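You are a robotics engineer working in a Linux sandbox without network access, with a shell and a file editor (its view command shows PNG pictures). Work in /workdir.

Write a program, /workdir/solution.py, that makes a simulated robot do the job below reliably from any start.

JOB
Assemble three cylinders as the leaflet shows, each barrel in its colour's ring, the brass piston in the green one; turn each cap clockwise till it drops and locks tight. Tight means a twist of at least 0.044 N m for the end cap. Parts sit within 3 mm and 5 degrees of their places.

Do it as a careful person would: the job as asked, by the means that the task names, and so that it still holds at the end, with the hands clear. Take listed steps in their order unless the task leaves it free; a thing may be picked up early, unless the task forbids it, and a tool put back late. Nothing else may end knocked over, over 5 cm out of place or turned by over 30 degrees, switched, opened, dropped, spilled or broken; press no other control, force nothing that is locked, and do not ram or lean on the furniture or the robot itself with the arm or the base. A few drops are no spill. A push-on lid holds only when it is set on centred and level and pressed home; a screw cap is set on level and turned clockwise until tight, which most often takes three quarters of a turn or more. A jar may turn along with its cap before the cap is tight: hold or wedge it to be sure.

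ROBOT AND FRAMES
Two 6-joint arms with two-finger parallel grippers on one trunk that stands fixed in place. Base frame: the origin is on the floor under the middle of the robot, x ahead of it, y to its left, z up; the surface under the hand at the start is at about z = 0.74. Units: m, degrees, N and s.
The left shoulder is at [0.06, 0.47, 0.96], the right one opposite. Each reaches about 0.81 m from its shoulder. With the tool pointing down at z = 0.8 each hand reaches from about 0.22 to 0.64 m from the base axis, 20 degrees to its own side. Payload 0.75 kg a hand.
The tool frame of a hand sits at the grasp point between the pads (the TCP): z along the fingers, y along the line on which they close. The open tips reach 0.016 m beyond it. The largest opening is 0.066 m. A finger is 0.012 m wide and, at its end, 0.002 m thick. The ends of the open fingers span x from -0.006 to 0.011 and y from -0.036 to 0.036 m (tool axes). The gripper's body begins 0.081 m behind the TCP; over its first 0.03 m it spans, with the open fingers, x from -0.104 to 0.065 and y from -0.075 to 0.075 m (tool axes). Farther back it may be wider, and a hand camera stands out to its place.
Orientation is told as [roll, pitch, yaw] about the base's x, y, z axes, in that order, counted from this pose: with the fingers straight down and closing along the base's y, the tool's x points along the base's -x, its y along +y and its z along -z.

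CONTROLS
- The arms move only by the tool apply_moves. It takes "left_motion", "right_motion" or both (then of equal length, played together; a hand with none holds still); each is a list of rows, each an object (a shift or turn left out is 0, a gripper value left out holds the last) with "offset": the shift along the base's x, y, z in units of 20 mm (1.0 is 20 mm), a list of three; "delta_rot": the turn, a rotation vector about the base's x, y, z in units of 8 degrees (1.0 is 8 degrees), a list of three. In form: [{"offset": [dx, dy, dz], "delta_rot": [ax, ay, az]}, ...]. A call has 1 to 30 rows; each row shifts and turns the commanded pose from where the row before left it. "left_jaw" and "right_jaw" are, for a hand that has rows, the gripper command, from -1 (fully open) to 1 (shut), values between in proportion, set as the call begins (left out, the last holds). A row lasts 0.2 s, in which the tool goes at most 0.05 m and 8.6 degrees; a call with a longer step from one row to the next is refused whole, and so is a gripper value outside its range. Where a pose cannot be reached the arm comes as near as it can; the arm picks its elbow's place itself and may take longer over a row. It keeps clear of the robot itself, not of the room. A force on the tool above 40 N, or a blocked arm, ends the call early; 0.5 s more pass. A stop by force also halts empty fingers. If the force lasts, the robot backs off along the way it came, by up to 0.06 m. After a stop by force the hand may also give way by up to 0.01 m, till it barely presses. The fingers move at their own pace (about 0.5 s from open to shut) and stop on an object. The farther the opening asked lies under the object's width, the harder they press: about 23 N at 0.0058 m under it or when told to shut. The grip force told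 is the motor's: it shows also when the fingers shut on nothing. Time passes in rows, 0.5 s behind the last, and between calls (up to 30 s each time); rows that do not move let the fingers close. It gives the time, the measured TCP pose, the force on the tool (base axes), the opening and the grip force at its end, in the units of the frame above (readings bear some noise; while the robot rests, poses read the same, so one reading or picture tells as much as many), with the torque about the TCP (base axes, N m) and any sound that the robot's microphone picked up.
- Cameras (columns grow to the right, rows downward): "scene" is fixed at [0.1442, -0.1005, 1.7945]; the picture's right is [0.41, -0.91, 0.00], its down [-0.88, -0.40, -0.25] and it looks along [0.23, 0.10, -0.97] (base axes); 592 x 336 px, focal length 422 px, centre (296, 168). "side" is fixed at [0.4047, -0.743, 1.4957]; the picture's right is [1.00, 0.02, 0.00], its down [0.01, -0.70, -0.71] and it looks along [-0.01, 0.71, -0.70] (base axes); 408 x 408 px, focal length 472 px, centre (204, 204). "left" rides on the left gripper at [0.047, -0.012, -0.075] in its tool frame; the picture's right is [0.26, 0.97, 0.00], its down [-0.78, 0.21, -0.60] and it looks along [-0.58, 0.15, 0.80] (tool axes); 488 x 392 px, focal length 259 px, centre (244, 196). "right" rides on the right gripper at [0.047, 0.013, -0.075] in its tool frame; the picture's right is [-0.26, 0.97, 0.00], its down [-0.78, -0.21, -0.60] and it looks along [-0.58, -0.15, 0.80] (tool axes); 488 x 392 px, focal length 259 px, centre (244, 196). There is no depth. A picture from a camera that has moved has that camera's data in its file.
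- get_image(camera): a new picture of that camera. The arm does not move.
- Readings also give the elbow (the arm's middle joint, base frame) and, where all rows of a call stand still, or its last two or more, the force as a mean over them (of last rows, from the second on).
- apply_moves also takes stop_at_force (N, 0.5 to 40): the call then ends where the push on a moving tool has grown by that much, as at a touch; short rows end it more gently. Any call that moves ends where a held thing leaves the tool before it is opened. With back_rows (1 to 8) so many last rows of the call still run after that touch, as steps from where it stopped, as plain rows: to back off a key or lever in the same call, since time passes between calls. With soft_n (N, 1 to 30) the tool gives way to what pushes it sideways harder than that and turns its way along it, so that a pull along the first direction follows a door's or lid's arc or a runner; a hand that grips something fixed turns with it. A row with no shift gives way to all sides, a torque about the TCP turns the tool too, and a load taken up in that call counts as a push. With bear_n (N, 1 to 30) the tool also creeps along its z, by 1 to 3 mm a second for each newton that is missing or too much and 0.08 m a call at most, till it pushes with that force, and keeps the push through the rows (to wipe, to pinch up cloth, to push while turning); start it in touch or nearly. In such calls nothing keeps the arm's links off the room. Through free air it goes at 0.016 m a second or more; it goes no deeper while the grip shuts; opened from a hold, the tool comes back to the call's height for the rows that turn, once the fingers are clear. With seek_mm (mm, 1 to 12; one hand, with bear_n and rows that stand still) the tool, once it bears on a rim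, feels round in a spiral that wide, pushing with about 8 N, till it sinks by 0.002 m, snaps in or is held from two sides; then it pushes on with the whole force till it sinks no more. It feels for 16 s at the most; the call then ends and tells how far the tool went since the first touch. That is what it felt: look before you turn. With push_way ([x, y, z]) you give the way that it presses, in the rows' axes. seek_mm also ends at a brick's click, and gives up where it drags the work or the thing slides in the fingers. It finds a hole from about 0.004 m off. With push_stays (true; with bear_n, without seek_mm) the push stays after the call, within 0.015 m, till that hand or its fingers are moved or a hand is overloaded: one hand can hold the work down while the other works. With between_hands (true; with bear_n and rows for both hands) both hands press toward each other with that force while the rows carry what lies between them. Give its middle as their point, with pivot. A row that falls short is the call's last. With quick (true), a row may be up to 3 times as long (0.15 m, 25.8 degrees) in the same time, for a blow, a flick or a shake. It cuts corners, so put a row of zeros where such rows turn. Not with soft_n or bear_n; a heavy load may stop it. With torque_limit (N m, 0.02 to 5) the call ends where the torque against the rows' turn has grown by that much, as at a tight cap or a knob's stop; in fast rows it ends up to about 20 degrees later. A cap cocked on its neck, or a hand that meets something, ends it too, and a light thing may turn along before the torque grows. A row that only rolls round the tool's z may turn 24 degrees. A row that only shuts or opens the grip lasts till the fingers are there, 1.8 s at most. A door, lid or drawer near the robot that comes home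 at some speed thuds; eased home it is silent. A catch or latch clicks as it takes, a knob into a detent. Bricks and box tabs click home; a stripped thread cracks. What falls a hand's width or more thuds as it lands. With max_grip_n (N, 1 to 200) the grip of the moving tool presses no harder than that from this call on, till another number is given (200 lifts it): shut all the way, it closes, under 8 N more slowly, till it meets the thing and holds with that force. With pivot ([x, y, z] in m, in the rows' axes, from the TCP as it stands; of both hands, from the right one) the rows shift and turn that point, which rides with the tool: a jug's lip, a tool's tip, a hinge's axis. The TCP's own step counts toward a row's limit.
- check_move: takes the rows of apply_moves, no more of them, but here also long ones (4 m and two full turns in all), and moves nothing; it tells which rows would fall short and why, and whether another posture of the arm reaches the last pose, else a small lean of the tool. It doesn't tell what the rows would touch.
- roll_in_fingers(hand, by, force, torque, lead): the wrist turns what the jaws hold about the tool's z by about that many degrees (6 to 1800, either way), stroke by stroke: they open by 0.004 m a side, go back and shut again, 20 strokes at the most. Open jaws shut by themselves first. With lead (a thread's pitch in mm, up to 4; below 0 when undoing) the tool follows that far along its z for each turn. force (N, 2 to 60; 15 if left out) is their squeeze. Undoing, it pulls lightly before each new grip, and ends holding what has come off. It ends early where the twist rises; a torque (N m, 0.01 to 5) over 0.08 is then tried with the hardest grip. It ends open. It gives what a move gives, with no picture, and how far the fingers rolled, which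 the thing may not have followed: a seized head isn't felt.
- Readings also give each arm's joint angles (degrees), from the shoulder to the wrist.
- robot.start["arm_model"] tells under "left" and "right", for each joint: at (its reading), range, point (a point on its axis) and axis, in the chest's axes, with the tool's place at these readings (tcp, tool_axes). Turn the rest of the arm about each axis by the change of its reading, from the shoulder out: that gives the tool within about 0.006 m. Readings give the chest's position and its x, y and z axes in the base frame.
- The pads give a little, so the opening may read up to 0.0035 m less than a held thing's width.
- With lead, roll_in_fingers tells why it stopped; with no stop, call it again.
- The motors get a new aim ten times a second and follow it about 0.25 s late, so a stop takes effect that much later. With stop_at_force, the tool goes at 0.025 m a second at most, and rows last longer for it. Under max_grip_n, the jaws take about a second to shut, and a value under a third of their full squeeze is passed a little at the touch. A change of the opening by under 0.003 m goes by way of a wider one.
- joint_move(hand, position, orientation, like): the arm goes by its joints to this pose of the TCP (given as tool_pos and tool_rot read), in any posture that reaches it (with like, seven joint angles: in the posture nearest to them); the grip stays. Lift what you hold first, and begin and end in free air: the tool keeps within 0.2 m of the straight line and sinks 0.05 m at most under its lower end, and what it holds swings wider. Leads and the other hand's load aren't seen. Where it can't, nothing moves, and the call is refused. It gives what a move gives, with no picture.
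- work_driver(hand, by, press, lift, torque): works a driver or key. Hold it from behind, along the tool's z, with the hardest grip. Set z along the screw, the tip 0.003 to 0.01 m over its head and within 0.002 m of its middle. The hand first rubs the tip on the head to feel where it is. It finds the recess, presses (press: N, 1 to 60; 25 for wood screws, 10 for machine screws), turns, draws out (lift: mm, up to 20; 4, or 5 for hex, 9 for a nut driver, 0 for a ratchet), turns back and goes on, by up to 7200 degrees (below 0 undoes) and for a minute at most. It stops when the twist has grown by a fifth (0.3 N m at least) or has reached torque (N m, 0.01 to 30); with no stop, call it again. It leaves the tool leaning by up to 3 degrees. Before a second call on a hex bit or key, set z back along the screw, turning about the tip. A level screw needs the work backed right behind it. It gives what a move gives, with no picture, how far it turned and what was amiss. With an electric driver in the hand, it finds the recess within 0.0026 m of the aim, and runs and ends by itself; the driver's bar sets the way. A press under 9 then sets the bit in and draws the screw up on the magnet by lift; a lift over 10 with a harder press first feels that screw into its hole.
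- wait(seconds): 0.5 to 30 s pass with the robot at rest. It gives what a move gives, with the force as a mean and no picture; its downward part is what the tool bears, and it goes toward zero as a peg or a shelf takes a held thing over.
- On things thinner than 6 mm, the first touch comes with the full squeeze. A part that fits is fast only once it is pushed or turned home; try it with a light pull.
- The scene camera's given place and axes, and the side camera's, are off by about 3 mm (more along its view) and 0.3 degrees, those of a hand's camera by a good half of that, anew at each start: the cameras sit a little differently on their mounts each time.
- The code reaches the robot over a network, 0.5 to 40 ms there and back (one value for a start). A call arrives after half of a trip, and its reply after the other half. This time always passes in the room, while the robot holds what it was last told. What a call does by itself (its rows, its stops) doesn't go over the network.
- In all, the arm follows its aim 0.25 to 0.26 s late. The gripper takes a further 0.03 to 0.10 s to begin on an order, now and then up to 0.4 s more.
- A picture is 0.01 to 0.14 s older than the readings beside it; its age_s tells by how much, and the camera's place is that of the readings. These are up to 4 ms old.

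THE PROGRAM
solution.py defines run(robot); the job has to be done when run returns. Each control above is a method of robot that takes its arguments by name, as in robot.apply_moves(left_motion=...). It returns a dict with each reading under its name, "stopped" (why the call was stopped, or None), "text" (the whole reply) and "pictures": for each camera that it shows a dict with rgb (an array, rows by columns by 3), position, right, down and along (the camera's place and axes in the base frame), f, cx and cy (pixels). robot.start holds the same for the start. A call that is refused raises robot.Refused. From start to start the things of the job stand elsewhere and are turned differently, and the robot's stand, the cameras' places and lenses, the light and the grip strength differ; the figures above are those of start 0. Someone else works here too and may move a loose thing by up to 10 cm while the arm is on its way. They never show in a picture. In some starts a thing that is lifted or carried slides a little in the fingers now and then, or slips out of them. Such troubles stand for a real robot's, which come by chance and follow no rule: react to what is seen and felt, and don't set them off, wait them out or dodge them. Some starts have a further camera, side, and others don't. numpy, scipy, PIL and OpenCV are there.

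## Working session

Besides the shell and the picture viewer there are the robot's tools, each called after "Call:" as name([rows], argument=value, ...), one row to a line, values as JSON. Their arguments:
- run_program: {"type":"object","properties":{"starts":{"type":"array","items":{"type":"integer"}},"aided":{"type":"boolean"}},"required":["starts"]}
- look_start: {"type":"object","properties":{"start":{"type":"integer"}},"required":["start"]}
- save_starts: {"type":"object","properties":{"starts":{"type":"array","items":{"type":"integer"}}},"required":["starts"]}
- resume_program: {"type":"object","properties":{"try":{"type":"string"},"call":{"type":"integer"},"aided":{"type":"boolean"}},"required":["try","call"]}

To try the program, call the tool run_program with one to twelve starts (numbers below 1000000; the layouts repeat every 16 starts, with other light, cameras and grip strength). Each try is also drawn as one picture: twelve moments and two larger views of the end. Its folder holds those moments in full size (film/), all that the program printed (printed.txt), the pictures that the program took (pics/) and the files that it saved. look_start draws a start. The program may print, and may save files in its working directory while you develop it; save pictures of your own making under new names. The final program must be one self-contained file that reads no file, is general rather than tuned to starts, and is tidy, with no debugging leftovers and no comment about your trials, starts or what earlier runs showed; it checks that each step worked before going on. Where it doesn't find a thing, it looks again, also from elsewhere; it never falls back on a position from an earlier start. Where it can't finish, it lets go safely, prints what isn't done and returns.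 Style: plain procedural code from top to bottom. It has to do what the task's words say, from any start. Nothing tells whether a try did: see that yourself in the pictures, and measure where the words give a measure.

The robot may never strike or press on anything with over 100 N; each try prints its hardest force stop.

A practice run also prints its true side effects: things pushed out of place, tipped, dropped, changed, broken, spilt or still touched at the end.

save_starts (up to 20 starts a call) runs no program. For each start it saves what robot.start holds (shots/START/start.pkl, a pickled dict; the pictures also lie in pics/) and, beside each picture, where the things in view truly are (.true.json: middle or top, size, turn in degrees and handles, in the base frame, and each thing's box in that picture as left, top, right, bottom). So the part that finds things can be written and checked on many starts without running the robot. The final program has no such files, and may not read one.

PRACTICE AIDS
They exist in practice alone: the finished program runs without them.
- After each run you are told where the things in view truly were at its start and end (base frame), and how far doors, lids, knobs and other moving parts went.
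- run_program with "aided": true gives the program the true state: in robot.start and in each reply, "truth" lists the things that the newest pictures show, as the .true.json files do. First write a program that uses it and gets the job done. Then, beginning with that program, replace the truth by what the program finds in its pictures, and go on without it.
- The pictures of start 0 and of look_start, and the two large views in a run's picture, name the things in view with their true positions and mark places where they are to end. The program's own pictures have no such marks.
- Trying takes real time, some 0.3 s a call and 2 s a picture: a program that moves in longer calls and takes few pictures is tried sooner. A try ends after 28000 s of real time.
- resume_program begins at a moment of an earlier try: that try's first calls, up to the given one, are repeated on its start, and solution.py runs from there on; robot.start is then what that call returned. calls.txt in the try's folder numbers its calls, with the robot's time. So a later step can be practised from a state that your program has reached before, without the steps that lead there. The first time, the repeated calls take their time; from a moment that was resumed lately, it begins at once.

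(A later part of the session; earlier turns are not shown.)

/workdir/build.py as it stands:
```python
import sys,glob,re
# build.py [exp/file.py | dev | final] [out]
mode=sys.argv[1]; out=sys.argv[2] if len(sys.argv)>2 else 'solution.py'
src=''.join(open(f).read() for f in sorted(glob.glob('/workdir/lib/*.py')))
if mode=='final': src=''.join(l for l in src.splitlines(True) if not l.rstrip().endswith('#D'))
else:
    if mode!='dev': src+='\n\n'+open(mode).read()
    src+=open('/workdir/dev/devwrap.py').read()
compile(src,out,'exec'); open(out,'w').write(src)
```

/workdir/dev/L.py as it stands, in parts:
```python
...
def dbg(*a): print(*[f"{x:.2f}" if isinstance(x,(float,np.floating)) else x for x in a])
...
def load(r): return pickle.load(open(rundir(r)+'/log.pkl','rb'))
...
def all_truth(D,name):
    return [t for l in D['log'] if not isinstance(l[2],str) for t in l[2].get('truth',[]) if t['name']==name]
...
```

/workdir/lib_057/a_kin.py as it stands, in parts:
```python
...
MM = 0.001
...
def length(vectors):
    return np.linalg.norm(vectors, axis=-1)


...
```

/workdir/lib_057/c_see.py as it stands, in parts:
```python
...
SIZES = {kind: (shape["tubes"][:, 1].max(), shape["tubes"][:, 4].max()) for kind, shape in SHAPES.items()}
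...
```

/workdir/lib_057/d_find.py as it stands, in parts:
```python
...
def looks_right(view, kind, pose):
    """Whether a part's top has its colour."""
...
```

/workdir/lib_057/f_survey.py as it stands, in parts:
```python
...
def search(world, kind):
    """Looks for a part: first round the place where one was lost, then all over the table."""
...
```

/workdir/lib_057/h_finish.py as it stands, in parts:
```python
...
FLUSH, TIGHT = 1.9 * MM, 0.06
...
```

View /workdir/v/a.png

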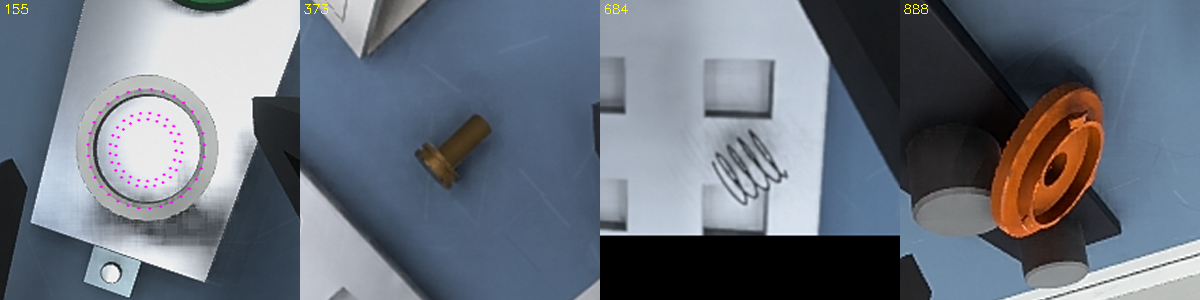

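```bash
cd /workdir; grep -E '^\[[0-9]+\]   (barrel|cap) 0\.([0-6]|7[0-2])' runs/04[0-9]*/dbg.txt runs/05*/dbg.txt | sed 's/runs.//; s/.dbg.txt:/ /' | sort -k4 -n | cut -c1-160 | tail -32
```

```text
058_start335 [92]   barrel 0.27 [-0.01  4.2   5.18  0.46 -0.47 -0.  ] T<barrel 400,-169,752 y-135 t0> T<barrel 400,-169,752 y-135 t0>
058_start337 [66]   barrel 0.34 [-0.91 -0.33  2.19  5.23 10.96  0.  ] T<barrel 433,-101,752 y-165 t0> T<barrel 433,-101,752 y-165 t0>
058_start333 [142]   barrel 0.41 [-1.02 -0.6  -1.67 -0.59  0.58  0.  ] T<barrel 325,-126,752 y-164 t0> T<barrel 325,-126,752 y-164 t0>
058_start334 [118]   barrel 0.41 [ 0.25 -1.33 -1.92 -0.59  0.02  0.  ] T<barrel 366,-11,761 y30 t29> T<barrel 366,-11,761 y30 t29>
058_start337 [662]   cap 0.46 [-3.91 -0.75 -1.53  2.04 -4.4  -0.  ] T<cap 520,0,779 y120 t0> T<barrel 520,-80,766 y-135 t0>
058_start333 [754]   cap 0.49 [-9.21 -1.19  3.12  0.84 -5.85  0.  ] T<cap 470,50,779 y-12 t0> T<barrel 470,-30,766 y55 t0>
058_start333 [627]   cap 0.50 [-4.55  5.02  2.08 -3.17 -4.21  0.  ] T<cap 401,-172,744 y-68 t0> T<barrel 470,50,766 y-126 t0>
058_start335 [155]   barrel 0.50 [ 1.87  0.56 -2.39  0.23 -1.1  -0.  ] T<barrel 475,-42,777 y-162 t48> T<barrel 475,-42,777 y-162 t48>
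058_start333 [883]   cap 0.55 [ 1.63 -4.42  1.82  3.42  2.72 -0.  ] T<cap 470,-30,779 y-61 t0> T<barrel 470,-110,766 y-101 t0>
058_start336 [198]   barrel 0.55 [-0.7  -0.43  3.75 -3.36 -2.67 -0.  ] T<barrel 471,-161,772 y32 t19> T<barrel 471,-161,772 y32 t19>
058_start337 [783]   cap 0.60 [ 1.33 -2.18 -0.9   7.59  2.52 -0.  ] T<cap 520,-80,779 y32 t0> T<barrel 519,-160,766 y-38 t0>
053_start40004 [554]   cap 0.68 [ 0.02 -1.4   1.4  -3.35  1.07 -0.  ] T<cap 469,99,782 y-170 t5> T<barrel 470,100,766 y149 t0>
040_start53 [610]   cap 0.69 [-1.35 -1.18  2.45 -3.16  3.68  0.  ] T<cap 419,-61,782 y-45 t4> T<barrel 420,-60,766 y-88 t0>
045_start26000 [431]   cap 0.69 [-0.79 -0.33  0.56 -0.44  0.23 -0.  ] T<cap 470,0,779 y102 t0> T<barrel 470,0,766 y-176 t0>
053_start40004 [563]   cap 0.69 [-0.32 -0.21 -0.27  0.36  0.74 -0.  ] T<cap 470,100,779 y-171 t0> T<barrel 470,100,766 y149 t0>
053_start300 [584]   cap 0.70 [ 0.03 -0.02 -0.13  0.26  0.65  0.  ] T<cap 420,-31,779 y26 t0> T<barrel 420,-31,766 y145 t0>
058_start333 [924]   cap 0.70 [ 0.74  0.79  3.7   0.13 -1.12  0.  ] T<cap 470,-110,783 y-111 t0> T<barrel 470,-110,766 y-101 t0>
040_start45 [639]   cap 0.71 [-0.42  0.71  2.27 -0.42  2.6  -0.  ] T<cap 470,-109,782 y-60 t4> T<barrel 470,-110,766 y-109 t0>
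040_start48 [584]   cap 0.71 [-0.49  0.07 -0.15 -0.18 -0.19 -0.  ] T<cap 470,-1,779 y93 t0> T<barrel 470,-1,766 y173 t0>
041_start62 [430]   cap 0.71 [-0.96  0.48  2.17  1.43  1.45 -0.  ] T<cap 420,100,782 y-33 t4> T<barrel 421,100,766 y39 t0>
045_start22010 [632]   cap 0.71 [ 0.17  0.81  3.04  3.82  3.52 -0.  ] T<cap 469,-109,782 y-137 t5> T<barrel 470,-110,766 y54 t0>
045_start29011 [637]   cap 0.71 [ 0.71  0.58  2.42  1.34  1.81 -0.  ] T<cap 420,-160,782 y-54 t4> T<barrel 420,-160,766 y139 t0>
040_start54 [441]   cap 0.72 [-0.4  -0.27  0.2  -0.43  0.36 -0.  ] T<cap 470,0,779 y140 t0> T<barrel 470,0,766 y-159 t0>
041_start56 [601]   cap 0.72 [ 0.46 -0.39  2.47 -3.32 -2.13 -0.  ] T<cap 471,-111,782 y-58 t4> T<barrel 470,-111,766 y135 t0>
041_start71 [490]   cap 0.72 [ 0.42 -0.68  2.41 -2.31  0.06 -0.  ] T<cap 370,-51,782 y123 t4> T<barrel 370,-50,766 y72 t0>
045_start21001 [593]   cap 0.72 [-1.75  0.62 -0.76  0.26 -0.43  0.  ] T<cap 470,-30,779 y5 t0> T<barrel 470,-30,766 y-117 t0>
045_start30006 [606]   cap 0.72 [ 0.17  0.17  0.63 -0.14 -1.48 -0.  ] T<cap 470,-160,779 y-59 t0> T<barrel 470,-160,766 y-103 t0>
```

```bash
cd /workdir && dev/e <<'EOF'
sub('h','''    if score < 0.45 or not looks_right(view, kind, pose):
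        return "missing", None
    if shift[2] + 0.7 * SIZES[kind][0] * length(turn) < FLUSH and length(shift) < 4 * MM:
''','''    flush = shift[2] + 0.7 * SIZES[kind][0] * length(turn) < FLUSH and length(shift) < 4 * MM
    if score < (0.57 if flush else 0.45) or not looks_right(view, kind, pose):
        return "missing", None
    if flush:
''')
EOF
python3 build.py final && python3 dev/lint.py | cut -c1-200 | tail -8; python3 build.py dev
```

```text
['yellow barrel', 'green barrel', 'max_grip_n', '_jaw', 'position', 'no ', ' is to be seen', 'gripped', 'fallen', ' does not go in', 'perched', '_grip_width', 'offset', 'delta_rot', 'down', 'along', '
```

Call:
run_program(starts=[400,401,402,403,404,405,406,407,408,409,410,306], aided=true)

```text
start 400: the program ran to its end; ended at 928 s after 691 calls; force stops 0; side effects: none; picture: runs/059_start400/film.png
truly, at the start (base frame, m): wide-bore barrel middle [0.414, 0.263, 0.752], turned 66.0 degrees; large piston middle [0.331, -0.089, 0.751], turned -131.0 degrees; coil spring middle [0.522, -0.215, 0.748], turned 28.0 degrees; narrow-bore barrel middle [0.373, 0.155, 0.752], turned 6.0 degrees; small piston middle [0.389, -0.115, 0.751], turned -68.0 degrees; coil spring middle [0.65, -0.359, 0.748], turned 99.0 degrees; wide-bore barrel middle [0.388, 0.06, 0.752], turned 67.0 degrees; large piston middle [0.544, -0.128, 0.751], turned 85.0 degrees; coil spring middle [0.563, -0.186, 0.748], turned -47.0 degrees; end cap middle [0.398, -0.223, 0.764], turned -102.0 degrees; end cap middle [0.386, -0.28, 0.764], turned -67.0 degrees; end cap middle [0.374, -0.337, 0.764], turned -32.0 degrees; red tape gun middle [0.459, 0.419, 0.769], turned 10.0 degrees; cap stand middle [0.386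, -0.28, 0.752], turned -102.0 degrees; small parts tray middle [0.52, -0.325, 0.744], turned -90.0 degrees; leaflet middle [0.735, -0.088, 0.873], turned -92.0 degrees
truly, at the end (base frame, m): wide-bore barrel middle [0.47, 0.0, 0.766], turned 78.0 degrees; large piston middle [0.471, 0.0, 0.767], turned 6.0 degrees; coil spring middle [0.469, -0.08, 0.769], turned -94.0 degrees; narrow-bore barrel middle [0.469, -0.08, 0.766], turned 22.0 degrees; small piston middle [0.469, -0.079, 0.767], turned 101.0 degrees; coil spring middle [0.469, -0.159, 0.769], turned 5.0 degrees; wide-bore barrel middle [0.469, -0.16, 0.766], turned -86.0 degrees; large piston middle [0.47, -0.16, 0.767], turned -40.0 degrees; end cap middle [0.47, 0.0, 0.779], turned -40.0 degrees; end cap middle [0.469, -0.08, 0.779], turned -105.0 degrees; end cap middle [0.469, -0.16, 0.779], turned 158.0 degrees; red tape gun middle [0.459, 0.419, 0.769], turned 10.0 degrees; black lead middle [0.378, -0.575, 0.743]; cap stand middle [0.386, -0.28, 0.752], turned -101.0 degrees; black plug middle [0.505, -0.551, 0.746], turned -90.0 degrees; small parts tray middle [0.52, -0.325, 0.744], turned -90.0 degrees
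truly, parts that move: brown carton right bottom flap turns from 90 (shut) to 0 (open) degrees: -0 at the start, -0 to -0 on the way, -0 at the end; brown carton right wall turns from 90 (shut) to 0 (open) degrees: 2 at the start, 2 to 2 on the way, 2 at the end; brown carton back bottom flap turns from 90 (shut) to 0 (open) degrees: 0 at the start, 0 to 0 on the way, 0 at the end; brown carton back wall turns from 90 (shut) to 0 (open) degrees: 178 at the start, 178 to 178 on the way, 178 at the end
calls 691 real 553 cpu 57

start 401: the program ran to its end; ended at 1454 s after 943 calls; force stops 0; side effects: none; picture: runs/059_start401/film.png
truly, at the start (base frame, m): wide-bore barrel middle [0.451, -0.089, 0.752], turned -165.0 degrees; large piston middle [0.382, -0.148, 0.751], turned 88.0 degrees; coil spring middle [0.585, 0.034, 0.748], turned -6.0 degrees; narrow-bore barrel middle [0.381, 0.039, 0.752], turned -120.0 degrees; small piston middle [0.734, -0.235, 0.751], turned 76.0 degrees; coil spring middle [0.5, -0.217, 0.75], turned -150.0 degrees; wide-bore barrel middle [0.42, 0.206, 0.752], turned 21.0 degrees; large piston middle [0.439, 0.032, 0.751], turned 10.0 degrees; coil spring middle [0.363, -0.275, 0.748], turned -123.0 degrees; end cap middle [0.433, -0.232, 0.764], turned -91.0 degrees; end cap middle [0.432, -0.29, 0.764], turned -56.0 degrees; end cap middle [0.432, -0.348, 0.764], turned -21.0 degrees; cap stand middle [0.432, -0.29, 0.752], turned -91.0 degrees; red tape gun middle [0.509, 0.419, 0.769], turned 10.0 degrees; leaflet middle [0.75, 0.006, 0.873], turned -89.0 degrees; small parts tray middle [0.57, -0.325, 0.744], turned -90.0 degrees
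truly, at the end (base frame, m): wide-bore barrel middle [0.52, 0.0, 0.766], turned -170.0 degrees; large piston middle [0.52, -0.16, 0.767], turned -106.0 degrees; coil spring middle [0.519, -0.16, 0.769], turned 176.0 degrees; narrow-bore barrel middle [0.52, -0.08, 0.766], turned 85.0 degrees; small piston middle [0.521, -0.08, 0.767], turned 175.0 degrees; coil spring middle [0.521, -0.08, 0.769], turned 74.0 degrees; wide-bore barrel middle [0.52, -0.16, 0.766], turned 99.0 degrees; large piston middle [0.52, 0.0, 0.767], turned -47.0 degrees; coil spring middle [0.521, 0.0, 0.769], turned 34.0 degrees; end cap middle [0.52, 0.0, 0.779], turned -49.0 degrees; end cap middle [0.52, -0.16, 0.779], turned 101.0 degrees; end cap middle [0.52, -0.08, 0.779], turned -33.0 degrees; red tape gun middle [0.509, 0.419, 0.769], turned 10.0 degrees; black lead middle [0.428, -0.575, 0.743]; cap stand middle [0.432, -0.29, 0.752], turned -91.0 degrees; black plug middle [0.555, -0.551, 0.746], turned -90.0 degrees
truly, parts that move: brown carton right bottom flap turns from 90 (shut) to 0 (open) degrees: -0 at the start, -0 to -0 on the way, -0 at the end; brown carton back bottom flap turns from 90 (shut) to 0 (open) degrees: 0 at the start, 0 to 0 on the way, 0 at the end; brown carton right wall turns from 90 (shut) to 0 (open) degrees: 2 at the start, 2 to 2 on the way, 2 at the end
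calls 943 real 865 cpu 195

start 402: the program ran to its end; ended at 1040 s after 733 calls; force stops 0; side effects: none; picture: runs/059_start402/film.png
truly, at the start (base frame, m): wide-bore barrel middle [0.375, 0.156, 0.752], turned 2.0 degrees; large piston middle [0.595, -0.12, 0.751], turned -62.0 degrees; coil spring middle [0.59, -0.005, 0.748], turned 91.0 degrees; narrow-bore barrel middle [0.383, -0.021, 0.752], turned 120.0 degrees; small piston middle [0.563, -0.043, 0.751], turned 163.0 degrees; coil spring middle [0.645, -0.236, 0.748], turned 140.0 degrees; wide-bore barrel middle [0.536, 0.131, 0.752], turned 111.0 degrees; large piston middle [0.591, 0.092, 0.751], turned -151.0 degrees; coil spring middle [0.325, -0.093, 0.748], turned 35.0 degrees; end cap middle [0.43, -0.177, 0.764], turned -96.0 degrees; end cap middle [0.424, -0.235, 0.764], turned -61.0 degrees; end cap middle [0.419, -0.293, 0.764], turned -26.0 degrees; cap stand middle [0.424, -0.235, 0.752], turned -96.0 degrees; small parts tray middle [0.52, -0.225, 0.744], turned -90.0 degrees
truly, at the end (base frame, m): wide-bore barrel middle [0.47, 0.1, 0.766], turned -49.0 degrees; large piston middle [0.47, -0.059, 0.767], turned 173.0 degrees; narrow-bore barrel middle [0.47, 0.019, 0.766], turned 59.0 degrees; small piston middle [0.47, 0.02, 0.767], turned 116.0 degrees; coil spring middle [0.47, 0.101, 0.769], turned -32.0 degrees; wide-bore barrel middle [0.47, -0.06, 0.766], turned -79.0 degrees; large piston middle [0.47, 0.101, 0.767], turned 59.0 degrees; coil spring middle [0.47, -0.06, 0.769], turned 171.0 degrees; end cap middle [0.47, 0.019, 0.779], turned -59.0 degrees; end cap middle [0.47, 0.1, 0.779], turned 67.0 degrees; end cap middle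 [0.47, -0.06, 0.779], turned 41.0 degrees; black lead middle [0.378, -0.475, 0.743]; red tape gun middle [0.459, 0.519, 0.769], turned 10.0 degrees; black plug middle [0.505, -0.451, 0.746], turned -90.0 degrees; black plug middle [0.505, -0.499, 0.746], turned -90.0 degrees; blue lead middle [0.378, -0.625, 0.743]
truly, parts that move: brown carton right wall turns from 90 (shut) to 0 (open) degrees: 2 at the start, 2 to 2 on the way, 2 at the end
calls 733 real 599 cpu 67

start 403: the program ran to its end; ended at 927 s after 677 calls; force stops 0; side effects: none; picture: runs/059_start403/film.png
truly, at the start (base frame, m): wide-bore barrel middle [0.271, 0.23, 0.752], turned -122.0 degrees; large piston middle [0.285, -0.163, 0.751], turned 89.0 degrees; coil spring middle [0.301, -0.027, 0.748], turned -106.0 degrees; narrow-bore barrel middle [0.358, 0.161, 0.752], turned -130.0 degrees; small piston middle [0.653, -0.324, 0.751], turned -165.0 degrees; coil spring middle [0.469, -0.134, 0.748], turned 21.0 degrees; wide-bore barrel middle [0.512, -0.033, 0.752], turned 161.0 degrees; large piston middle [0.234, -0.198, 0.751], turned 130.0 degrees; coil spring middle [0.504, -0.228, 0.748], turned 5.0 degrees; end cap middle [0.315, -0.223, 0.764], turned -76.0 degrees; end cap middle [0.329, -0.279, 0.764], turned -41.0 degrees; end cap middle [0.342, -0.335, 0.764], turned -6.0 degrees; cap stand middle [0.329, -0.279, 0.752], turned -76.0 degrees; small parts tray middle [0.47, -0.325, 0.744], turned -90.0 degrees; leaflet middle [0.706, -0.033, 0.873], turned -92.0 degrees; red tape gun middle [0.409, 0.419, 0.769], turned 10.0 degrees
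truly, at the end (base frame, m): wide-bore barrel middle [0.42, 0.0, 0.766], turned -5.0 degrees; large piston middle [0.42, 0.0, 0.767], turned 4.0 degrees; coil spring middle [0.42, -0.079, 0.769], turned 125.0 degrees; narrow-bore barrel middle [0.42, -0.079, 0.766], turned -68.0 degrees; small piston middle [0.419, -0.079, 0.767], turned 89.0 degrees; coil spring middle [0.421, -0.159, 0.769], turned -105.0 degrees; wide-bore barrel middle [0.42, -0.16, 0.766], turned -8.0 degrees; large piston middle [0.42, -0.16, 0.767], turned 22.0 degrees; end cap middle [0.42, -0.16, 0.779], turned 109.0 degrees; end cap middle [0.42, 0.0, 0.779], turned -6.0 degrees; end cap middle [0.42, -0.079, 0.779], turned -63.0 degrees; red tape gun middle [0.409, 0.419, 0.769], turned 10.0 degrees; black plug middle [0.455, -0.551, 0.746], turned -90.0 degrees; black lead middle [0.328, -0.575, 0.743]; small parts tray middle [0.47, -0.325, 0.744], turned -90.0 degrees; cap stand middle [0.328, -0.28, 0.752], turned -76.0 degrees
truly, parts that move: brown carton right wall turns from 90 (shut) to 0 (open) degrees: 2 at the start, 2 to 2 on the way, 2 at the end; brown carton right top flap turns from 90 (shut) to 0 (open) degrees: -0 at the start, -0 to -0 on the way, -0 at the end
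calls 677 real 535 cpu 58

start 404: the program ran to its end; ended at 1002 s after 732 calls; force stops 0; side effects: none; picture: runs/059_start404/film.png
truly, at the start (base frame, m): wide-bore barrel middle [0.533, -0.058, 0.752], turned 108.0 degrees; large piston middle [0.415, 0.05, 0.751], turned 60.0 degrees; coil spring middle [0.514, -0.135, 0.748], turned -40.0 degrees; narrow-bore barrel middle [0.38, 0.294, 0.752], turned -123.0 degrees; small piston middle [0.336, -0.002, 0.751], turned 100.0 degrees; coil spring middle [0.594, -0.172, 0.75], turned 30.0 degrees; wide-bore barrel middle [0.387, 0.206, 0.752], turned -31.0 degrees; large piston middle [0.419, -0.099, 0.751], turned 39.0 degrees; coil spring middle [0.293, -0.125, 0.748], turned -6.0 degrees; end cap middle [0.388, -0.167, 0.764], turned -76.0 degrees; end cap middle [0.403, -0.223, 0.764], turned -41.0 degrees; end cap middle [0.417, -0.279, 0.764], turned -6.0 degrees; cap stand middle [0.403, -0.223, 0.752], turned -76.0 degrees; red tape gun middle [0.459, 0.519, 0.769], turned 10.0 degrees; small parts tray middle [0.528, -0.239, 0.744], turned -95.0 degrees; leaflet middle [0.748, 0.045, 0.873], turned -93.0 degrees
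truly, at the end (base frame, m): wide-bore barrel middle [0.47, 0.1, 0.766], turned 13.0 degrees; large piston middle [0.47, 0.101, 0.767], turned -82.0 degrees; coil spring middle [0.47, 0.021, 0.769], turned 169.0 degrees; narrow-bore barrel middle [0.47, 0.02, 0.766], turned -142.0 degrees; small piston middle [0.47, 0.021, 0.767], turned -48.0 degrees; coil spring middle [0.47, -0.06, 0.769], turned -79.0 degrees; wide-bore barrel middle [0.47, -0.06, 0.766], turned -39.0 degrees; large piston middle [0.471, -0.06, 0.767], turned -74.0 degrees; coil spring middle [0.471, 0.099, 0.769], turned -119.0 degrees; end cap middle [0.47, 0.1, 0.779], turned 11.0 degrees; end cap middle [0.47, 0.02, 0.779], turned 91.0 degrees; end cap middle [0.47, -0.06, 0.779], turned 81.0 degrees; black lead middle [0.378, -0.475, 0.743]; red tape gun middle [0.459, 0.519, 0.769], turned 10.0 degrees; black plug middle [0.505, -0.451, 0.746], turned -90.0 degrees; black plug middle [0.505, -0.499, 0.746], turned -90.0 degrees
calls 732 real 554 cpu 57

start 405: the program ran to its end; ended at 978 s after 731 calls; force stops 0; side effects: none; picture: runs/059_start405/film.png
truly, at the start (base frame, m): wide-bore barrel middle [0.343, 0.224, 0.752], turned -179.0 degrees; large piston middle [0.312, 0.042, 0.751], turned -76.0 degrees; narrow-bore barrel middle [0.268, -0.063, 0.752], turned 143.0 degrees; small piston middle [0.349, -0.025, 0.751], turned 125.0 degrees; wide-bore barrel middle [0.288, 0.156, 0.752], turned 125.0 degrees; large piston middle [0.467, 0.199, 0.751], turned -134.0 degrees; coil spring middle [0.296, -0.28, 0.748], turned -106.0 degrees; end cap middle [0.377, -0.173, 0.764], turned -101.0 degrees; end cap middle [0.366, -0.23, 0.764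], turned -66.0 degrees; end cap middle [0.355, -0.287, 0.764], turned -31.0 degrees; cap stand middle [0.366, -0.23, 0.752], turned -101.0 degrees; small parts tray middle [0.47, -0.225, 0.744], turned -90.0 degrees; leaflet middle [0.703, 0.005, 0.873], turned -94.0 degrees
truly, at the end (base frame, m): wide-bore barrel middle [0.42, 0.1, 0.766], turned 97.0 degrees; large piston middle [0.419, -0.06, 0.767], turned 137.0 degrees; narrow-bore barrel middle [0.42, 0.02, 0.766], turned 125.0 degrees; small piston middle [0.421, 0.02, 0.767], turned 6.0 degrees; wide-bore barrel middle [0.419, -0.06, 0.766], turned 129.0 degrees; large piston middle [0.421, 0.1, 0.767], turned 55.0 degrees; coil spring middle [0.419, -0.061, 0.769], turned 69.0 degrees; end cap middle [0.42, 0.1, 0.779], turned -145.0 degrees; end cap middle [0.42, 0.02, 0.779], turned 9.0 degrees; end cap middle [0.419, -0.06, 0.779], turned 123.0 degrees; red tape gun middle [0.409, 0.519, 0.769], turned 10.0 degrees; black lead middle [0.328, -0.475, 0.743]; black plug middle [0.455, -0.451, 0.746], turned -90.0 degrees; black plug middle [0.455, -0.499, 0.746], turned -90.0 degrees; blue plug middle [0.455, -0.601, 0.746], turned -90.0 degrees; blue lead middle [0.328, -0.625, 0.743]
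truly, parts that move: brown carton right wall turns from 90 (shut) to 0 (open) degrees: 2 at the start, 2 to 2 on the way, 2 at the end
calls 731 real 556 cpu 59

start 406: the program ran to its end; ended at 926 s after 687 calls; force stops 0; side effects: none; picture: runs/059_start406/film.png
truly, at the start (base frame, m): wide-bore barrel middle [0.586, -0.059, 0.752], turned 178.0 degrees; large piston middle [0.525, -0.108, 0.751], turned 75.0 degrees; coil spring middle [0.41, 0.045, 0.748], turned 141.0 degrees; narrow-bore barrel middle [0.308, -0.073, 0.752], turned -87.0 degrees; small piston middle [0.387, -0.298, 0.751], turned 52.0 degrees; coil spring middle [0.418, -0.175, 0.748], turned 9.0 degrees; wide-bore barrel middle [0.351, 0.045, 0.752], turned -71.0 degrees; large piston middle [0.723, -0.351, 0.751], turned -25.0 degrees; coil spring middle [0.419, -0.212, 0.748], turned 40.0 degrees; end cap middle [0.324, -0.173, 0.764], turned -101.0 degrees; end cap middle [0.313, -0.23, 0.764], turned -66.0 degrees; end cap middle [0.302, -0.287, 0.764], turned -31.0 degrees; cap stand middle [0.313, -0.23, 0.752], turned -101.0 degrees; small parts tray middle [0.52, -0.325, 0.744], turned -90.0 degrees; red tape gun middle [0.459, 0.419, 0.769], turned 10.0 degrees; black lead middle [0.378, -0.575, 0.743]
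truly, at the end (base frame, m): wide-bore barrel middle [0.47, 0.0, 0.766], turned 122.0 degrees; large piston middle [0.469, 0.0, 0.767], turned 9.0 degrees; narrow-bore barrel middle [0.47, -0.08, 0.766], turned 35.0 degrees; small piston middle [0.47, -0.08, 0.767], turned -117.0 degrees; wide-bore barrel middle [0.47, -0.16, 0.766], turned 135.0 degrees; large piston middle [0.47, -0.16, 0.767], turned -132.0 degrees; coil spring middle [0.469, 0.0, 0.769], turned 97.0 degrees; end cap middle [0.47, -0.08, 0.779], turned 43.0 degrees; end cap middle [0.47, -0.16, 0.779], turned 127.0 degrees; end cap middle [0.47, 0.0, 0.779], turned 0.0 degrees; red tape gun middle [0.459, 0.419, 0.769], turned 10.0 degrees; black lead middle [0.378, -0.575, 0.743]; black plug middle [0.505, -0.551, 0.746], turned -90.0 degrees; small parts tray middle [0.52, -0.325, 0.744], turned -90.0 degrees; cap stand middle [0.312, -0.232, 0.752], turned -101.0 degrees; black plug middle [0.505, -0.599, 0.746], turned -90.0 degrees
truly, parts that move: brown carton back bottom flap turns from 90 (shut) to 0 (open) degrees: 0 at the start, 0 to 0 on the way, 0 at the end; brown carton right bottom flap turns from 90 (shut) to 0 (open) degrees: -0 at the start, -0 to -0 on the way, -0 at the end; brown carton right wall turns from 90 (shut) to 0 (open) degrees: 2 at the start, 2 to 2 on the way, 2 at the end; brown carton back wall turns from 90 (shut) to 0 (open) degrees: 178 at the start, 178 to 178 on the way, 178 at the end
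calls 687 real 541 cpu 59

start 407: the program ran to its end; ended at 1040 s after 749 calls; force stops 0; side effects: none; picture: runs/059_start407/film.png
truly, at the start (base frame, m): wide-bore barrel middle [0.445, 0.066, 0.752], turned 87.0 degrees; large piston middle [0.194, -0.32, 0.751], turned -65.0 degrees; narrow-bore barrel middle [0.305, -0.033, 0.752], turned 53.0 degrees; small piston middle [0.42, -0.236, 0.751], turned 70.0 degrees; coil spring middle [0.473, -0.068, 0.748], turned -165.0 degrees; wide-bore barrel middle [0.306, 0.093, 0.752], turned 38.0 degrees; large piston middle [0.26, -0.227, 0.751], turned -28.0 degrees; coil spring middle [0.558, -0.381, 0.748], turned 85.0 degrees; end cap middle [0.271, -0.33, 0.764], turned -93.0 degrees; end cap middle [0.268, -0.388, 0.764], turned -58.0 degrees; end cap middle [0.265, -0.446, 0.764], turned -23.0 degrees; small parts tray middle [0.42, -0.375, 0.744], turned -90.0 degrees; cap stand middle [0.268, -0.388, 0.752], turned -93.0 degrees; red tape gun middle [0.359, 0.369, 0.769], turned 10.0 degrees; leaflet middle [0.649, -0.101, 0.873], turned -107.0 degrees; black plug middle [0.405, -0.601, 0.746], turned -90.0 degrees
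truly, at the end (base frame, m): wide-bore barrel middle [0.37, -0.05, 0.766], turned -66.0 degrees; large piston middle [0.37, -0.21, 0.767], turned -151.0 degrees; coil spring middle [0.368, -0.049, 0.769], turned 27.0 degrees; narrow-bore barrel middle [0.37, -0.13, 0.766], turned -82.0 degrees; small piston middle [0.369, -0.13, 0.767], turned -32.0 degrees; coil spring middle [0.37, -0.13, 0.769], turned 59.0 degrees; wide-bore barrel middle [0.37, -0.21, 0.766], turned -81.0 degrees; large piston middle [0.37, -0.05, 0.767], turned -94.0 degrees; coil spring middle [0.369, -0.209, 0.769], turned 51.0 degrees; end cap middle [0.37, -0.05, 0.779], turned 52.0 degrees; end cap middle [0.37, -0.21, 0.779], turned 157.0 degrees; end cap middle [0.37, -0.13, 0.779], turned -84.0 degrees; red tape gun middle [0.359, 0.369, 0.769], turned 10.0 degrees; small parts tray middle [0.42, -0.375, 0.744], turned -90.0 degrees; cap stand middle [0.268, -0.388, 0.752], turned -93.0 degrees; black plug middle [0.405, -0.601, 0.746], turned -90.0 degrees
truly, parts that move: brown carton right top flap turns from 90 (shut) to 0 (open) degrees: -0 at the start, -0 to -0 on the way, -0 at the end; brown carton back wall turns from 90 (shut) to 0 (open) degrees: 178 at the start, 178 to 178 on the way, 178 at the end; brown carton right wall turns from 90 (shut) to 0 (open) degrees: 2 at the start, 2 to 2 on the way, 2 at the end; brown carton back top flap turns from 90 (shut) to 0 (open) degrees: 0 at the start, 0 to 0 on the way, 0 at the end
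calls 749 real 606 cpu 64

start 408: the program ran to its end; ended at 987 s after 737 calls; force stops 0; side effects: none; picture: runs/059_start408/film.png
truly, at the start (base frame, m): wide-bore barrel middle [0.428, 0.194, 0.752], turned -62.0 degrees; large piston middle [0.569, -0.061, 0.751], turned -128.0 degrees; coil spring middle [0.371, -0.024, 0.748], turned -176.0 degrees; narrow-bore barrel middle [0.382, 0.034, 0.752], turned 59.0 degrees; small piston middle [0.589, -0.159, 0.751], turned 53.0 degrees; coil spring middle [0.501, -0.172, 0.748], turned -50.0 degrees; wide-bore barrel middle [0.409, -0.087, 0.752], turned 164.0 degrees; large piston middle [0.54, -0.162, 0.751], turned 165.0 degrees; coil spring middle [0.438, -0.326, 0.748], turned -55.0 degrees; end cap middle [0.311, -0.188, 0.764], turned -69.0 degrees; end cap middle [0.332, -0.242, 0.764], turned -34.0 degrees; end cap middle [0.352, -0.297, 0.764], turned 1.0 degrees; cap stand middle [0.332, -0.242, 0.752], turned -69.0 degrees; small parts tray middle [0.52, -0.275, 0.744], turned -90.0 degrees
truly, at the end (base frame, m): wide-bore barrel middle [0.47, 0.05, 0.766], turned -90.0 degrees; large piston middle [0.469, 0.051, 0.767], turned 103.0 degrees; narrow-bore barrel middle [0.47, -0.03, 0.766], turned -85.0 degrees; small piston middle [0.47, -0.03, 0.767], turned -84.0 degrees; coil spring middle [0.469, -0.11, 0.769], turned -177.0 degrees; wide-bore barrel middle [0.469, -0.11, 0.766], turned 0.0 degrees; large piston middle [0.47, -0.11, 0.767], turned 34.0 degrees; coil spring middle [0.47, -0.031, 0.769], turned -53.0 degrees; end cap middle [0.47, 0.05, 0.779], turned -89.0 degrees; end cap middle [0.469, -0.11, 0.779], turned -120.0 degrees; end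 cap middle [0.47, -0.03, 0.779], turned -88.0 degrees; red tape gun middle [0.459, 0.469, 0.769], turned 10.0 degrees; black lead middle [0.378, -0.525, 0.743]; black plug middle [0.505, -0.501, 0.746], turned -90.0 degrees; black plug middle [0.505, -0.549, 0.746], turned -90.0 degrees; cap stand middle [0.33, -0.243, 0.752], turned -70.0 degrees
truly, parts that move: brown carton right bottom flap turns from 90 (shut) to 0 (open) degrees: -0 at the start, -0 to -0 on the way, -0 at the end; brown carton back bottom flap turns from 90 (shut) to 0 (open) degrees: 0 at the start, 0 to 0 on the way, 0 at the end
calls 737 real 552 cpu 57

start 409: the program ran to its end; ended at 1125 s after 915 calls; force stops 0; side effects: none; picture: runs/059_start409/film.png
truly, at the start (base frame, m): wide-bore barrel middle [0.598, 0.338, 0.752], turned -121.0 degrees; large piston middle [0.293, -0.039, 0.751], turned -56.0 degrees; coil spring middle [0.392, -0.13, 0.748], turned 160.0 degrees; narrow-bore barrel middle [0.36, -0.017, 0.752], turned -38.0 degrees; small piston middle [0.566, -0.073, 0.751], turned -62.0 degrees; coil spring middle [0.54, -0.029, 0.748], turned -175.0 degrees; wide-bore barrel middle [0.381, 0.094, 0.752], turned -7.0 degrees; large piston middle [0.449, -0.17, 0.754], turned -148.0 degrees; end cap middle [0.364, -0.19, 0.764], turned -114.0 degrees; end cap middle [0.341, -0.243, 0.764], turned -79.0 degrees; end cap middle [0.318, -0.297, 0.764], turned -44.0 degrees; cap stand middle [0.341, -0.243, 0.752], turned -114.0 degrees; red tape gun middle [0.459, 0.469, 0.769], turned 10.0 degrees; small parts tray middle [0.52, -0.275, 0.744], turned -90.0 degrees
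truly, at the end (base frame, m): wide-bore barrel middle [0.47, 0.05, 0.766], turned 70.0 degrees; large piston middle [0.47, 0.05, 0.767], turned 163.0 degrees; coil spring middle [0.47, 0.049, 0.769], turned 150.0 degrees; narrow-bore barrel middle [0.47, -0.03, 0.766], turned -133.0 degrees; small piston middle [0.469, -0.031, 0.767], turned -127.0 degrees; coil spring middle [0.47, -0.113, 0.769], turned 53.0 degrees; wide-bore barrel middle [0.47, -0.11, 0.766], turned -173.0 degrees; large piston middle [0.47, -0.111, 0.767], turned 77.0 degrees; coil spring middle [0.47, -0.031, 0.769], turned 34.0 degrees; end cap middle [0.47, 0.05, 0.779], turned -170.0 degrees; end cap middle [0.47, -0.11, 0.779], turned 64.0 degrees; end cap middle [0.47, -0.03, 0.779], turned -13.0 degrees; red tape gun middle [0.459, 0.469, 0.769], turned 10.0 degrees; black lead middle [0.378, -0.525, 0.743]; black plug middle [0.505, -0.501, 0.746], turned -90.0 degrees; black plug middle [0.505, -0.549, 0.746], turned -90.0 degrees
truly, parts that move: brown carton right bottom flap turns from 90 (shut) to 0 (open) degrees: -0 at the start, -0 to -0 on the way, -0 at the end; brown carton right wall turns from 90 (shut) to 0 (open) degrees: 2 at the start, 2 to 2 on the way, 2 at the end; brown carton back bottom flap turns from 90 (shut) to 0 (open) degrees: 0 at the start, 0 to 0 on the way, 0 at the end; brown carton back wall turns from 90 (shut) to 0 (open) degrees: 178 at the start, 178 to 178 on the way, 178 at the end; brown carton back top flap turns from 90 (shut) to 0 (open) degrees: 0 at the start, 0 to 0 on the way, 0 at the end
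calls 915 real 626 cpu 61

start 410: the program ran to its end; ended at 960 s after 706 calls; force stops 0; side effects: none; picture: runs/059_start410/film.png
truly, at the start (base frame, m): wide-bore barrel middle [0.537, 0.06, 0.752], turned 130.0 degrees; large piston middle [0.415, -0.14, 0.751], turned 113.0 degrees; coil spring middle [0.589, -0.24, 0.748], turned 28.0 degrees; narrow-bore barrel middle [0.372, 0.158, 0.752], turned -30.0 degrees; small piston middle [0.327, -0.111, 0.751], turned -144.0 degrees; coil spring middle [0.691, -0.235, 0.748], turned 41.0 degrees; wide-bore barrel middle [0.316, -0.06, 0.752], turned -8.0 degrees; large piston middle [0.517, -0.163, 0.751], turned -164.0 degrees; coil spring middle [0.545, -0.082, 0.748], turned 59.0 degrees; end cap middle [0.364, -0.197, 0.764], turned -110.0 degrees; end cap middle [0.344, -0.251, 0.764], turned -75.0 degrees; end cap middle [0.324, -0.306, 0.764], turned -40.0 degrees; cap stand middle [0.344, -0.251, 0.752], turned -110.0 degrees; small parts tray middle [0.52, -0.275, 0.744], turned -90.0 degrees; black lead middle [0.378, -0.525, 0.743]; black plug middle [0.505, -0.501, 0.746], turned -90.0 degrees
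truly, at the end (base frame, m): wide-bore barrel middle [0.469, 0.05, 0.766], turned -5.0 degrees; large piston middle [0.469, -0.11, 0.767], turned -29.0 degrees; coil spring middle [0.471, -0.03, 0.769], turned -68.0 degrees; narrow-bore barrel middle [0.47, -0.03, 0.766], turned 62.0 degrees; small piston middle [0.47, -0.03, 0.767], turned -172.0 degrees; coil spring middle [0.469, -0.11, 0.769], turned -55.0 degrees; wide-bore barrel middle [0.469, -0.11, 0.766], turned -85.0 degrees; large piston middle [0.469, 0.051, 0.767], turned 96.0 degrees; end cap middle [0.469, 0.05, 0.779], turned -124.0 degrees; end cap middle [0.47, -0.03, 0.779], turned 167.0 degrees; end cap middle [0.469, -0.11, 0.779], turned 157.0 degrees; red tape gun middle [0.459, 0.469, 0.769], turned 10.0 degrees; black lead middle [0.378, -0.525, 0.743]; black plug middle [0.505, -0.501, 0.746], turned -90.0 degrees; black plug middle [0.505, -0.549, 0.746], turned -90.0 degrees; cap stand middle [0.343, -0.252, 0.752], turned -110.0 degrees
truly, parts that move: brown carton right wall turns from 90 (shut) to 0 (open) degrees: 2 at the start, 2 to 2 on the way, 2 at the end; brown carton right bottom flap turns from 90 (shut) to 0 (open) degrees: -0 at the start, -0 to -0 on the way, -0 at the end; brown carton back bottom flap turns from 90 (shut) to 0 (open) degrees: 0 at the start, 0 to 0 on the way, 0 at the end; brown carton back wall turns from 90 (shut) to 0 (open) degrees: 178 at the start, 178 to 178 on the way, 178 at the end
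calls 706 real 540 cpu 58

start 306: the program ran to its end; ended at 976 s after 742 calls; force stops 0; side effects: none; picture: runs/059_start306/film.png
truly, at the start (base frame, m): wide-bore barrel middle [0.375, 0.156, 0.752], turned 2.0 degrees; large piston middle [0.595, -0.12, 0.751], turned -62.0 degrees; coil spring middle [0.59, -0.005, 0.748], turned 91.0 degrees; narrow-bore barrel middle [0.383, -0.021, 0.752], turned 120.0 degrees; small piston middle [0.563, -0.043, 0.751], turned 163.0 degrees; wide-bore barrel middle [0.536, 0.131, 0.752], turned 111.0 degrees; large piston middle [0.591, 0.092, 0.751], turned -151.0 degrees; coil spring middle [0.325, -0.093, 0.748], turned 35.0 degrees; end cap middle [0.43, -0.177, 0.764], turned -96.0 degrees; end cap middle [0.424, -0.235, 0.764], turned -61.0 degrees; end cap middle [0.419, -0.293, 0.764], turned -26.0 degrees; cap stand middle [0.424, -0.235, 0.752], turned -96.0 degrees; small parts tray middle [0.52, -0.225, 0.744], turned -90.0 degrees
truly, at the end (base frame, m): wide-bore barrel middle [0.47, 0.1, 0.766], turned -43.0 degrees; large piston middle [0.47, -0.06, 0.767], turned -173.0 degrees; coil spring middle [0.469, -0.06, 0.769], turned -14.0 degrees; narrow-bore barrel middle [0.47, 0.02, 0.766], turned 14.0 degrees; small piston middle [0.47, 0.021, 0.767], turned 81.0 degrees; wide-bore barrel middle [0.47, -0.06, 0.766], turned -82.0 degrees; large piston middle [0.471, 0.1, 0.767], turned 64.0 degrees; coil spring middle [0.471, 0.1, 0.769], turned -76.0 degrees; end cap middle [0.47, 0.02, 0.779], turned -105.0 degrees; end cap middle [0.47, -0.06, 0.779], turned -74.0 degrees; end cap middle [0.47, 0.1, 0.779], turned -38.0 degrees; black lead middle [0.378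, -0.475, 0.743]; red tape gun middle [0.459, 0.519, 0.769], turned 10.0 degrees; black plug middle [0.505, -0.451, 0.746], turned -90.0 degrees; black plug middle [0.505, -0.499, 0.746], turned -90.0 degrees; blue lead middle [0.378, -0.625, 0.743]
truly, parts that move: brown carton right wall turns from 90 (shut) to 0 (open) degrees: 2 at the start, 2 to 2 on the way, 2 at the end; brown carton back bottom flap turns from 90 (shut) to 0 (open) degrees: 0 at the start, 0 to 0 on the way, 0 at the end
calls 742 real 545 cpu 56
```

```bash
cd /workdir; dev/s 059; cd dev; python3 t68.py 059
```

```text
059_306 <o2.2> | 431 Cy r -1 L(779,5) | 537 Cg r -0 L(779,1) | 640 Cw r u -1 L(779,8)
059_400 <o2.2> | 415 Cy r -2 L(779,2) | 507 Cg r -2 L(779,113) | 593 Cw r -2 <n39> L(779,4)
059_401 | 114 Bw l u relay -9 | 226 Pg r relay -6 | 319 Pw r -7 + | 474 Sw l !!478{gone} | 481 Sw r !!485{gone} | 488 Sw r !!499{gone} | 502 Sw r !!510{gone} | 513 Sw l !!536{gone} | 539 Sw l relay -8 | 632 Cy r -1 L(779,1) | 729 Cg r -2 u <n39> u <n39> L(779,2) | 853 Cw r -2 L(779,2)
059_402 | 278 Sy l !!282{gone} | 417 Cy r -2 <n39> L(779,116) | 521 Cg r -3 u <n38> L(779,2) | 625 Cw r -1 <n39> L(779,0)
059_403 | 214 Pg r !!217{gone} | 422 Cy r -1 u L(779,119) | 514 Cg r -2 L(779,5) | 596 Cw r -3 L(779,117)
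059_404 | 443 Cy r + L(779,118) | 533 Cg r -4 L(779,113) | 622 Cw r -2 <n39> L(779,0)
059_405 | 154 Py l -9 + | 259 Pw r -9 + | 441 Cy r -2 <n39> L(779,118) | 539 Cg r -2 L(779,4) | 639 Cw r -2 L(779,114)
059_406 | 221 Pw r !!223{gone} | 226 Pw r -6 + | 393 Cy r -2 <n39> L(779,118) | 497 Cg r -2 L(779,8) | 582 Cw r u -3 <n39> L(779,112)
059_407 | 141 Py r -9 -8 + | 230 Pg l !!233{gone} | 448 Cy r -2 <n39> L(779,118) | 542 Cg r -2 <n39> L(779,118) | 645 Cw r -3 <n39> L(779,118)
059_408 | 251 Pw r -5 + | 467 Cy r -2 L(779,1) | 563 Cg r -2 L(779,117) | 653 Cw r -0 L(779,0)
059_409 | 239 Pw r -6 -5 -5 -5 !!383{the piston does not go in} relay -4 | 396 Pw r -8 -8 + | 630 Cy r -3 <n38> L(779,0) | 731 Cg r -3 <n39> L(779,0) | 833 Cw r -3 L(779,117)
059_410 | 397 Cy r -2 L(779,1) | 491 Cg r -3 <n39> L(779,105) | 599 Cw r -1 -2 <n39> L(779,2)
pre 24 [(0.0, 2), (1.0, 8), (1.4, 9), (2.0, 1), (2.2, 2), (2.8, 1), (4.0, 1)] tool mean [-0.14 -0.02] sd [1.06 1.23]
post 24 [(0.0, 2), (1.0, 10), (1.4, 6), (2.0, 2), (2.2, 4)] tool mean [-0.37  0.29] sd [1.   0.93]
end 24 [(0.0, 2), (1.0, 12), (1.4, 6), (2.2, 2), (3.0, 1), (3.2, 1)] tool mean [-0.24  0.15] sd [0.86 1.18]
bpost 24 [(0.0, 18), (1.0, 6)] tool mean [-0.13 -0.01] sd [0.31 0.37]
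bend 24 [(0.0, 19), (1.0, 5)] tool mean [-0.03 -0.16] sd [0.27 0.33]
corr pre/post 0.23441735461792448 |post| |end| 0.12595881343024798
height [(7, 1), (8, 1), (9, 1), (10, 3), (11, 7), (12, 7), (13, 4)] tilt [(1, 1), (2, 3), (3, 3), (4, 5), (5, 6), (6, 3), (7, 2), (8, 1)]
0 2 1.5161237755614971 1.040569415042095
3 4 1.184838583077385 1.6261818928737917
5 6 1.5429277241525101 1.833163722495125
7 30 0.6666666666666764 1.4142135623730965
```

```bash
cd /workdir/dev; cat t68.py; cat > t91.py <<'EOF'
from L import *
import re
for d in sorted(sum([glob.glob('/workdir/runs/%s*'%a) for a in sys.argv[1:]],[])):
    r=d.split('/')[-1]; D=load(r); txt=open(d+'/dbg.txt').read()
    B=[t for t in all_truth(D,'wide-bore barrel') if abs(t['centre'][2]-.766)<.0006]
    if not B: continue
    for ring,f in (('yellow',max),('white',min)):
        m=re.search(r'\[(\d+)\] STEP cap '+ring,txt)
        if not m: continue
        y=f(t['centre'][1] for t in B[-60:]); c=np.round(np.median([t['centre'][:2] for t in B[-60:] if abs(t['centre'][1]-y)<.01],0),2)
        seq=[]
        for i,l in enumerate(D['log']):
            if isinstance(l[2],str) or i<int(m[1])-5: continue
            for t in l[2].get('truth',[]):
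                o=np.round((np.array(t['centre'][:2])-c)*1000).astype(int)
                if t['name']=='coil spring' and length(o)<6 and (not seq or tuple(o)!=seq[-1][1:]): seq.append((i+1,*o))
        if seq and max(np.hypot(s[1]-seq[0][1],s[2]-seq[0][2]) for s in seq)>1.5 or (seq and np.hypot(*seq[-1][1:])>2.5):
            ev=[(int(a),b) for a,b in re.findall(r'\[(\d+)\] +(lower|NOTE n|twist|NOTE again)',txt) if seq[0][0]<int(a)<int(m[1])+125]
            print(r[-6:],ring,' '.join('%d:(%d,%d)'%s for s in seq),'|',' '.join('%d%s'%(a,b[-1]) for a,b in ev))
EOF
python3 t91.py 059 053 048
```

```text
from L import *
from collections import Counter
# wide-bore springs: offset before release, after release, at the end
R=[]
for d in sorted(sum([glob.glob('/workdir/runs/%s*'%a) for a in sys.argv[1:]],[])):
    r=d.split('/')[-1]; D=load(r); M=[n for n in D['notes'] if n['tag']=='mat']
    if not M: continue
    jig=M[0]['jig'][:2,3]
    c=np.array([round((jig[0]-.02)/.05)*.05+.02,round((jig[1]-.02)/.05)*.05+.02])
    for dy in (.08,-.08):
        S=[];B=None
        for i,l in enumerate(D['log']):
            for t in ([] if isinstance(l[2],str) else l[2].get('truth',[])):
                o=(np.array(t['centre'])-(*(c+(0,dy)),.769))*1000
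                if 'barrel' in t['name'] and length(o[:2])<8: B=o
                if 'spring' in t['name'] and length(o[:2])<8 and o[2]<30: S.append((i,o,t['tilt'],B,l))
        k=[j for j,s in enumerate(S) if s[1][2]<.5]
        if not k or k[0]==0: continue
        j=max(j for j in range(k[0]) if S[j][1][2]>6 and not any('jaw' in x for x in S[j][4][1]))
        h='left' if 'left_motion' in S[j][4][1] else 'right'
        A=Rotation.from_euler('xyz',S[j][4][2][h+'_tool_rot'],degrees=True).as_matrix()@rot_y(np.pi); y=A[:2,1]/length(A[:2,1]); T=np.array([[-y[1],y[0]],y])
        R.append(dict(r=r,dy=dy,pre=S[j][1],tilt=S[j][2],post=S[k[0]][1],end=S[-1][1],bend=S[-1][3],bpost=S[k[0]][3],T=T,call=S[j][0]))
pickle.dump(R,open('spr.pkl','wb'))
for key in ('pre','post','end','bpost','bend'):
    print(key,len(R),sorted(Counter(round(float(length(x[key][:2])),1) for x in R).items()),'tool mean',np.mean([x['T']@x[key][:2] for x in R],0),'sd',np.std([x['T']@x[key][:2] for x in R],0))
P={k:np.array([x[k][:2] for x in R]) for k in ('pre','post','end')}
print('corr pre/post',np.corrcoef(P['pre'].ravel(),P['post'].ravel())[0,1],'|post| |end|',np.corrcoef(length(P['post']),length(P['end']))[0,1])
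print('height',sorted(Counter(round(x['pre'][2]) for x in R).items()),'tilt',sorted(Counter(x['tilt'] for x in R).items()))
for lo,hi in ((0,2),(3,4),(5,6),(7,30)): print(lo,hi,np.mean([length(x['post'][:2]) for x in R if lo<=x['tilt']<=hi]),np.mean([length(x['post'][:2]-x['pre'][:2]) for x in R if lo<=x['tilt']<=hi]))Traceback (most recent call last):
  File "/workdir/dev/t91.py", line 4, in <module>
    r=d.split('/')[-1]; D=load(r); txt=open(d+'/dbg.txt').read()
                          ~~~~^^^
  File "/workdir/dev/L.py", line 9, in load
    def load(r): return pickle.load(open(rundir(r)+'/log.pkl','rb'))
                                    ~~~~^^^^^^^^^^^^^^^^^^^^^^^^^^^
FileNotFoundError: [Errno 2] No such file or directory: '/workdir/runs/048_start314171/log.pkl'
```

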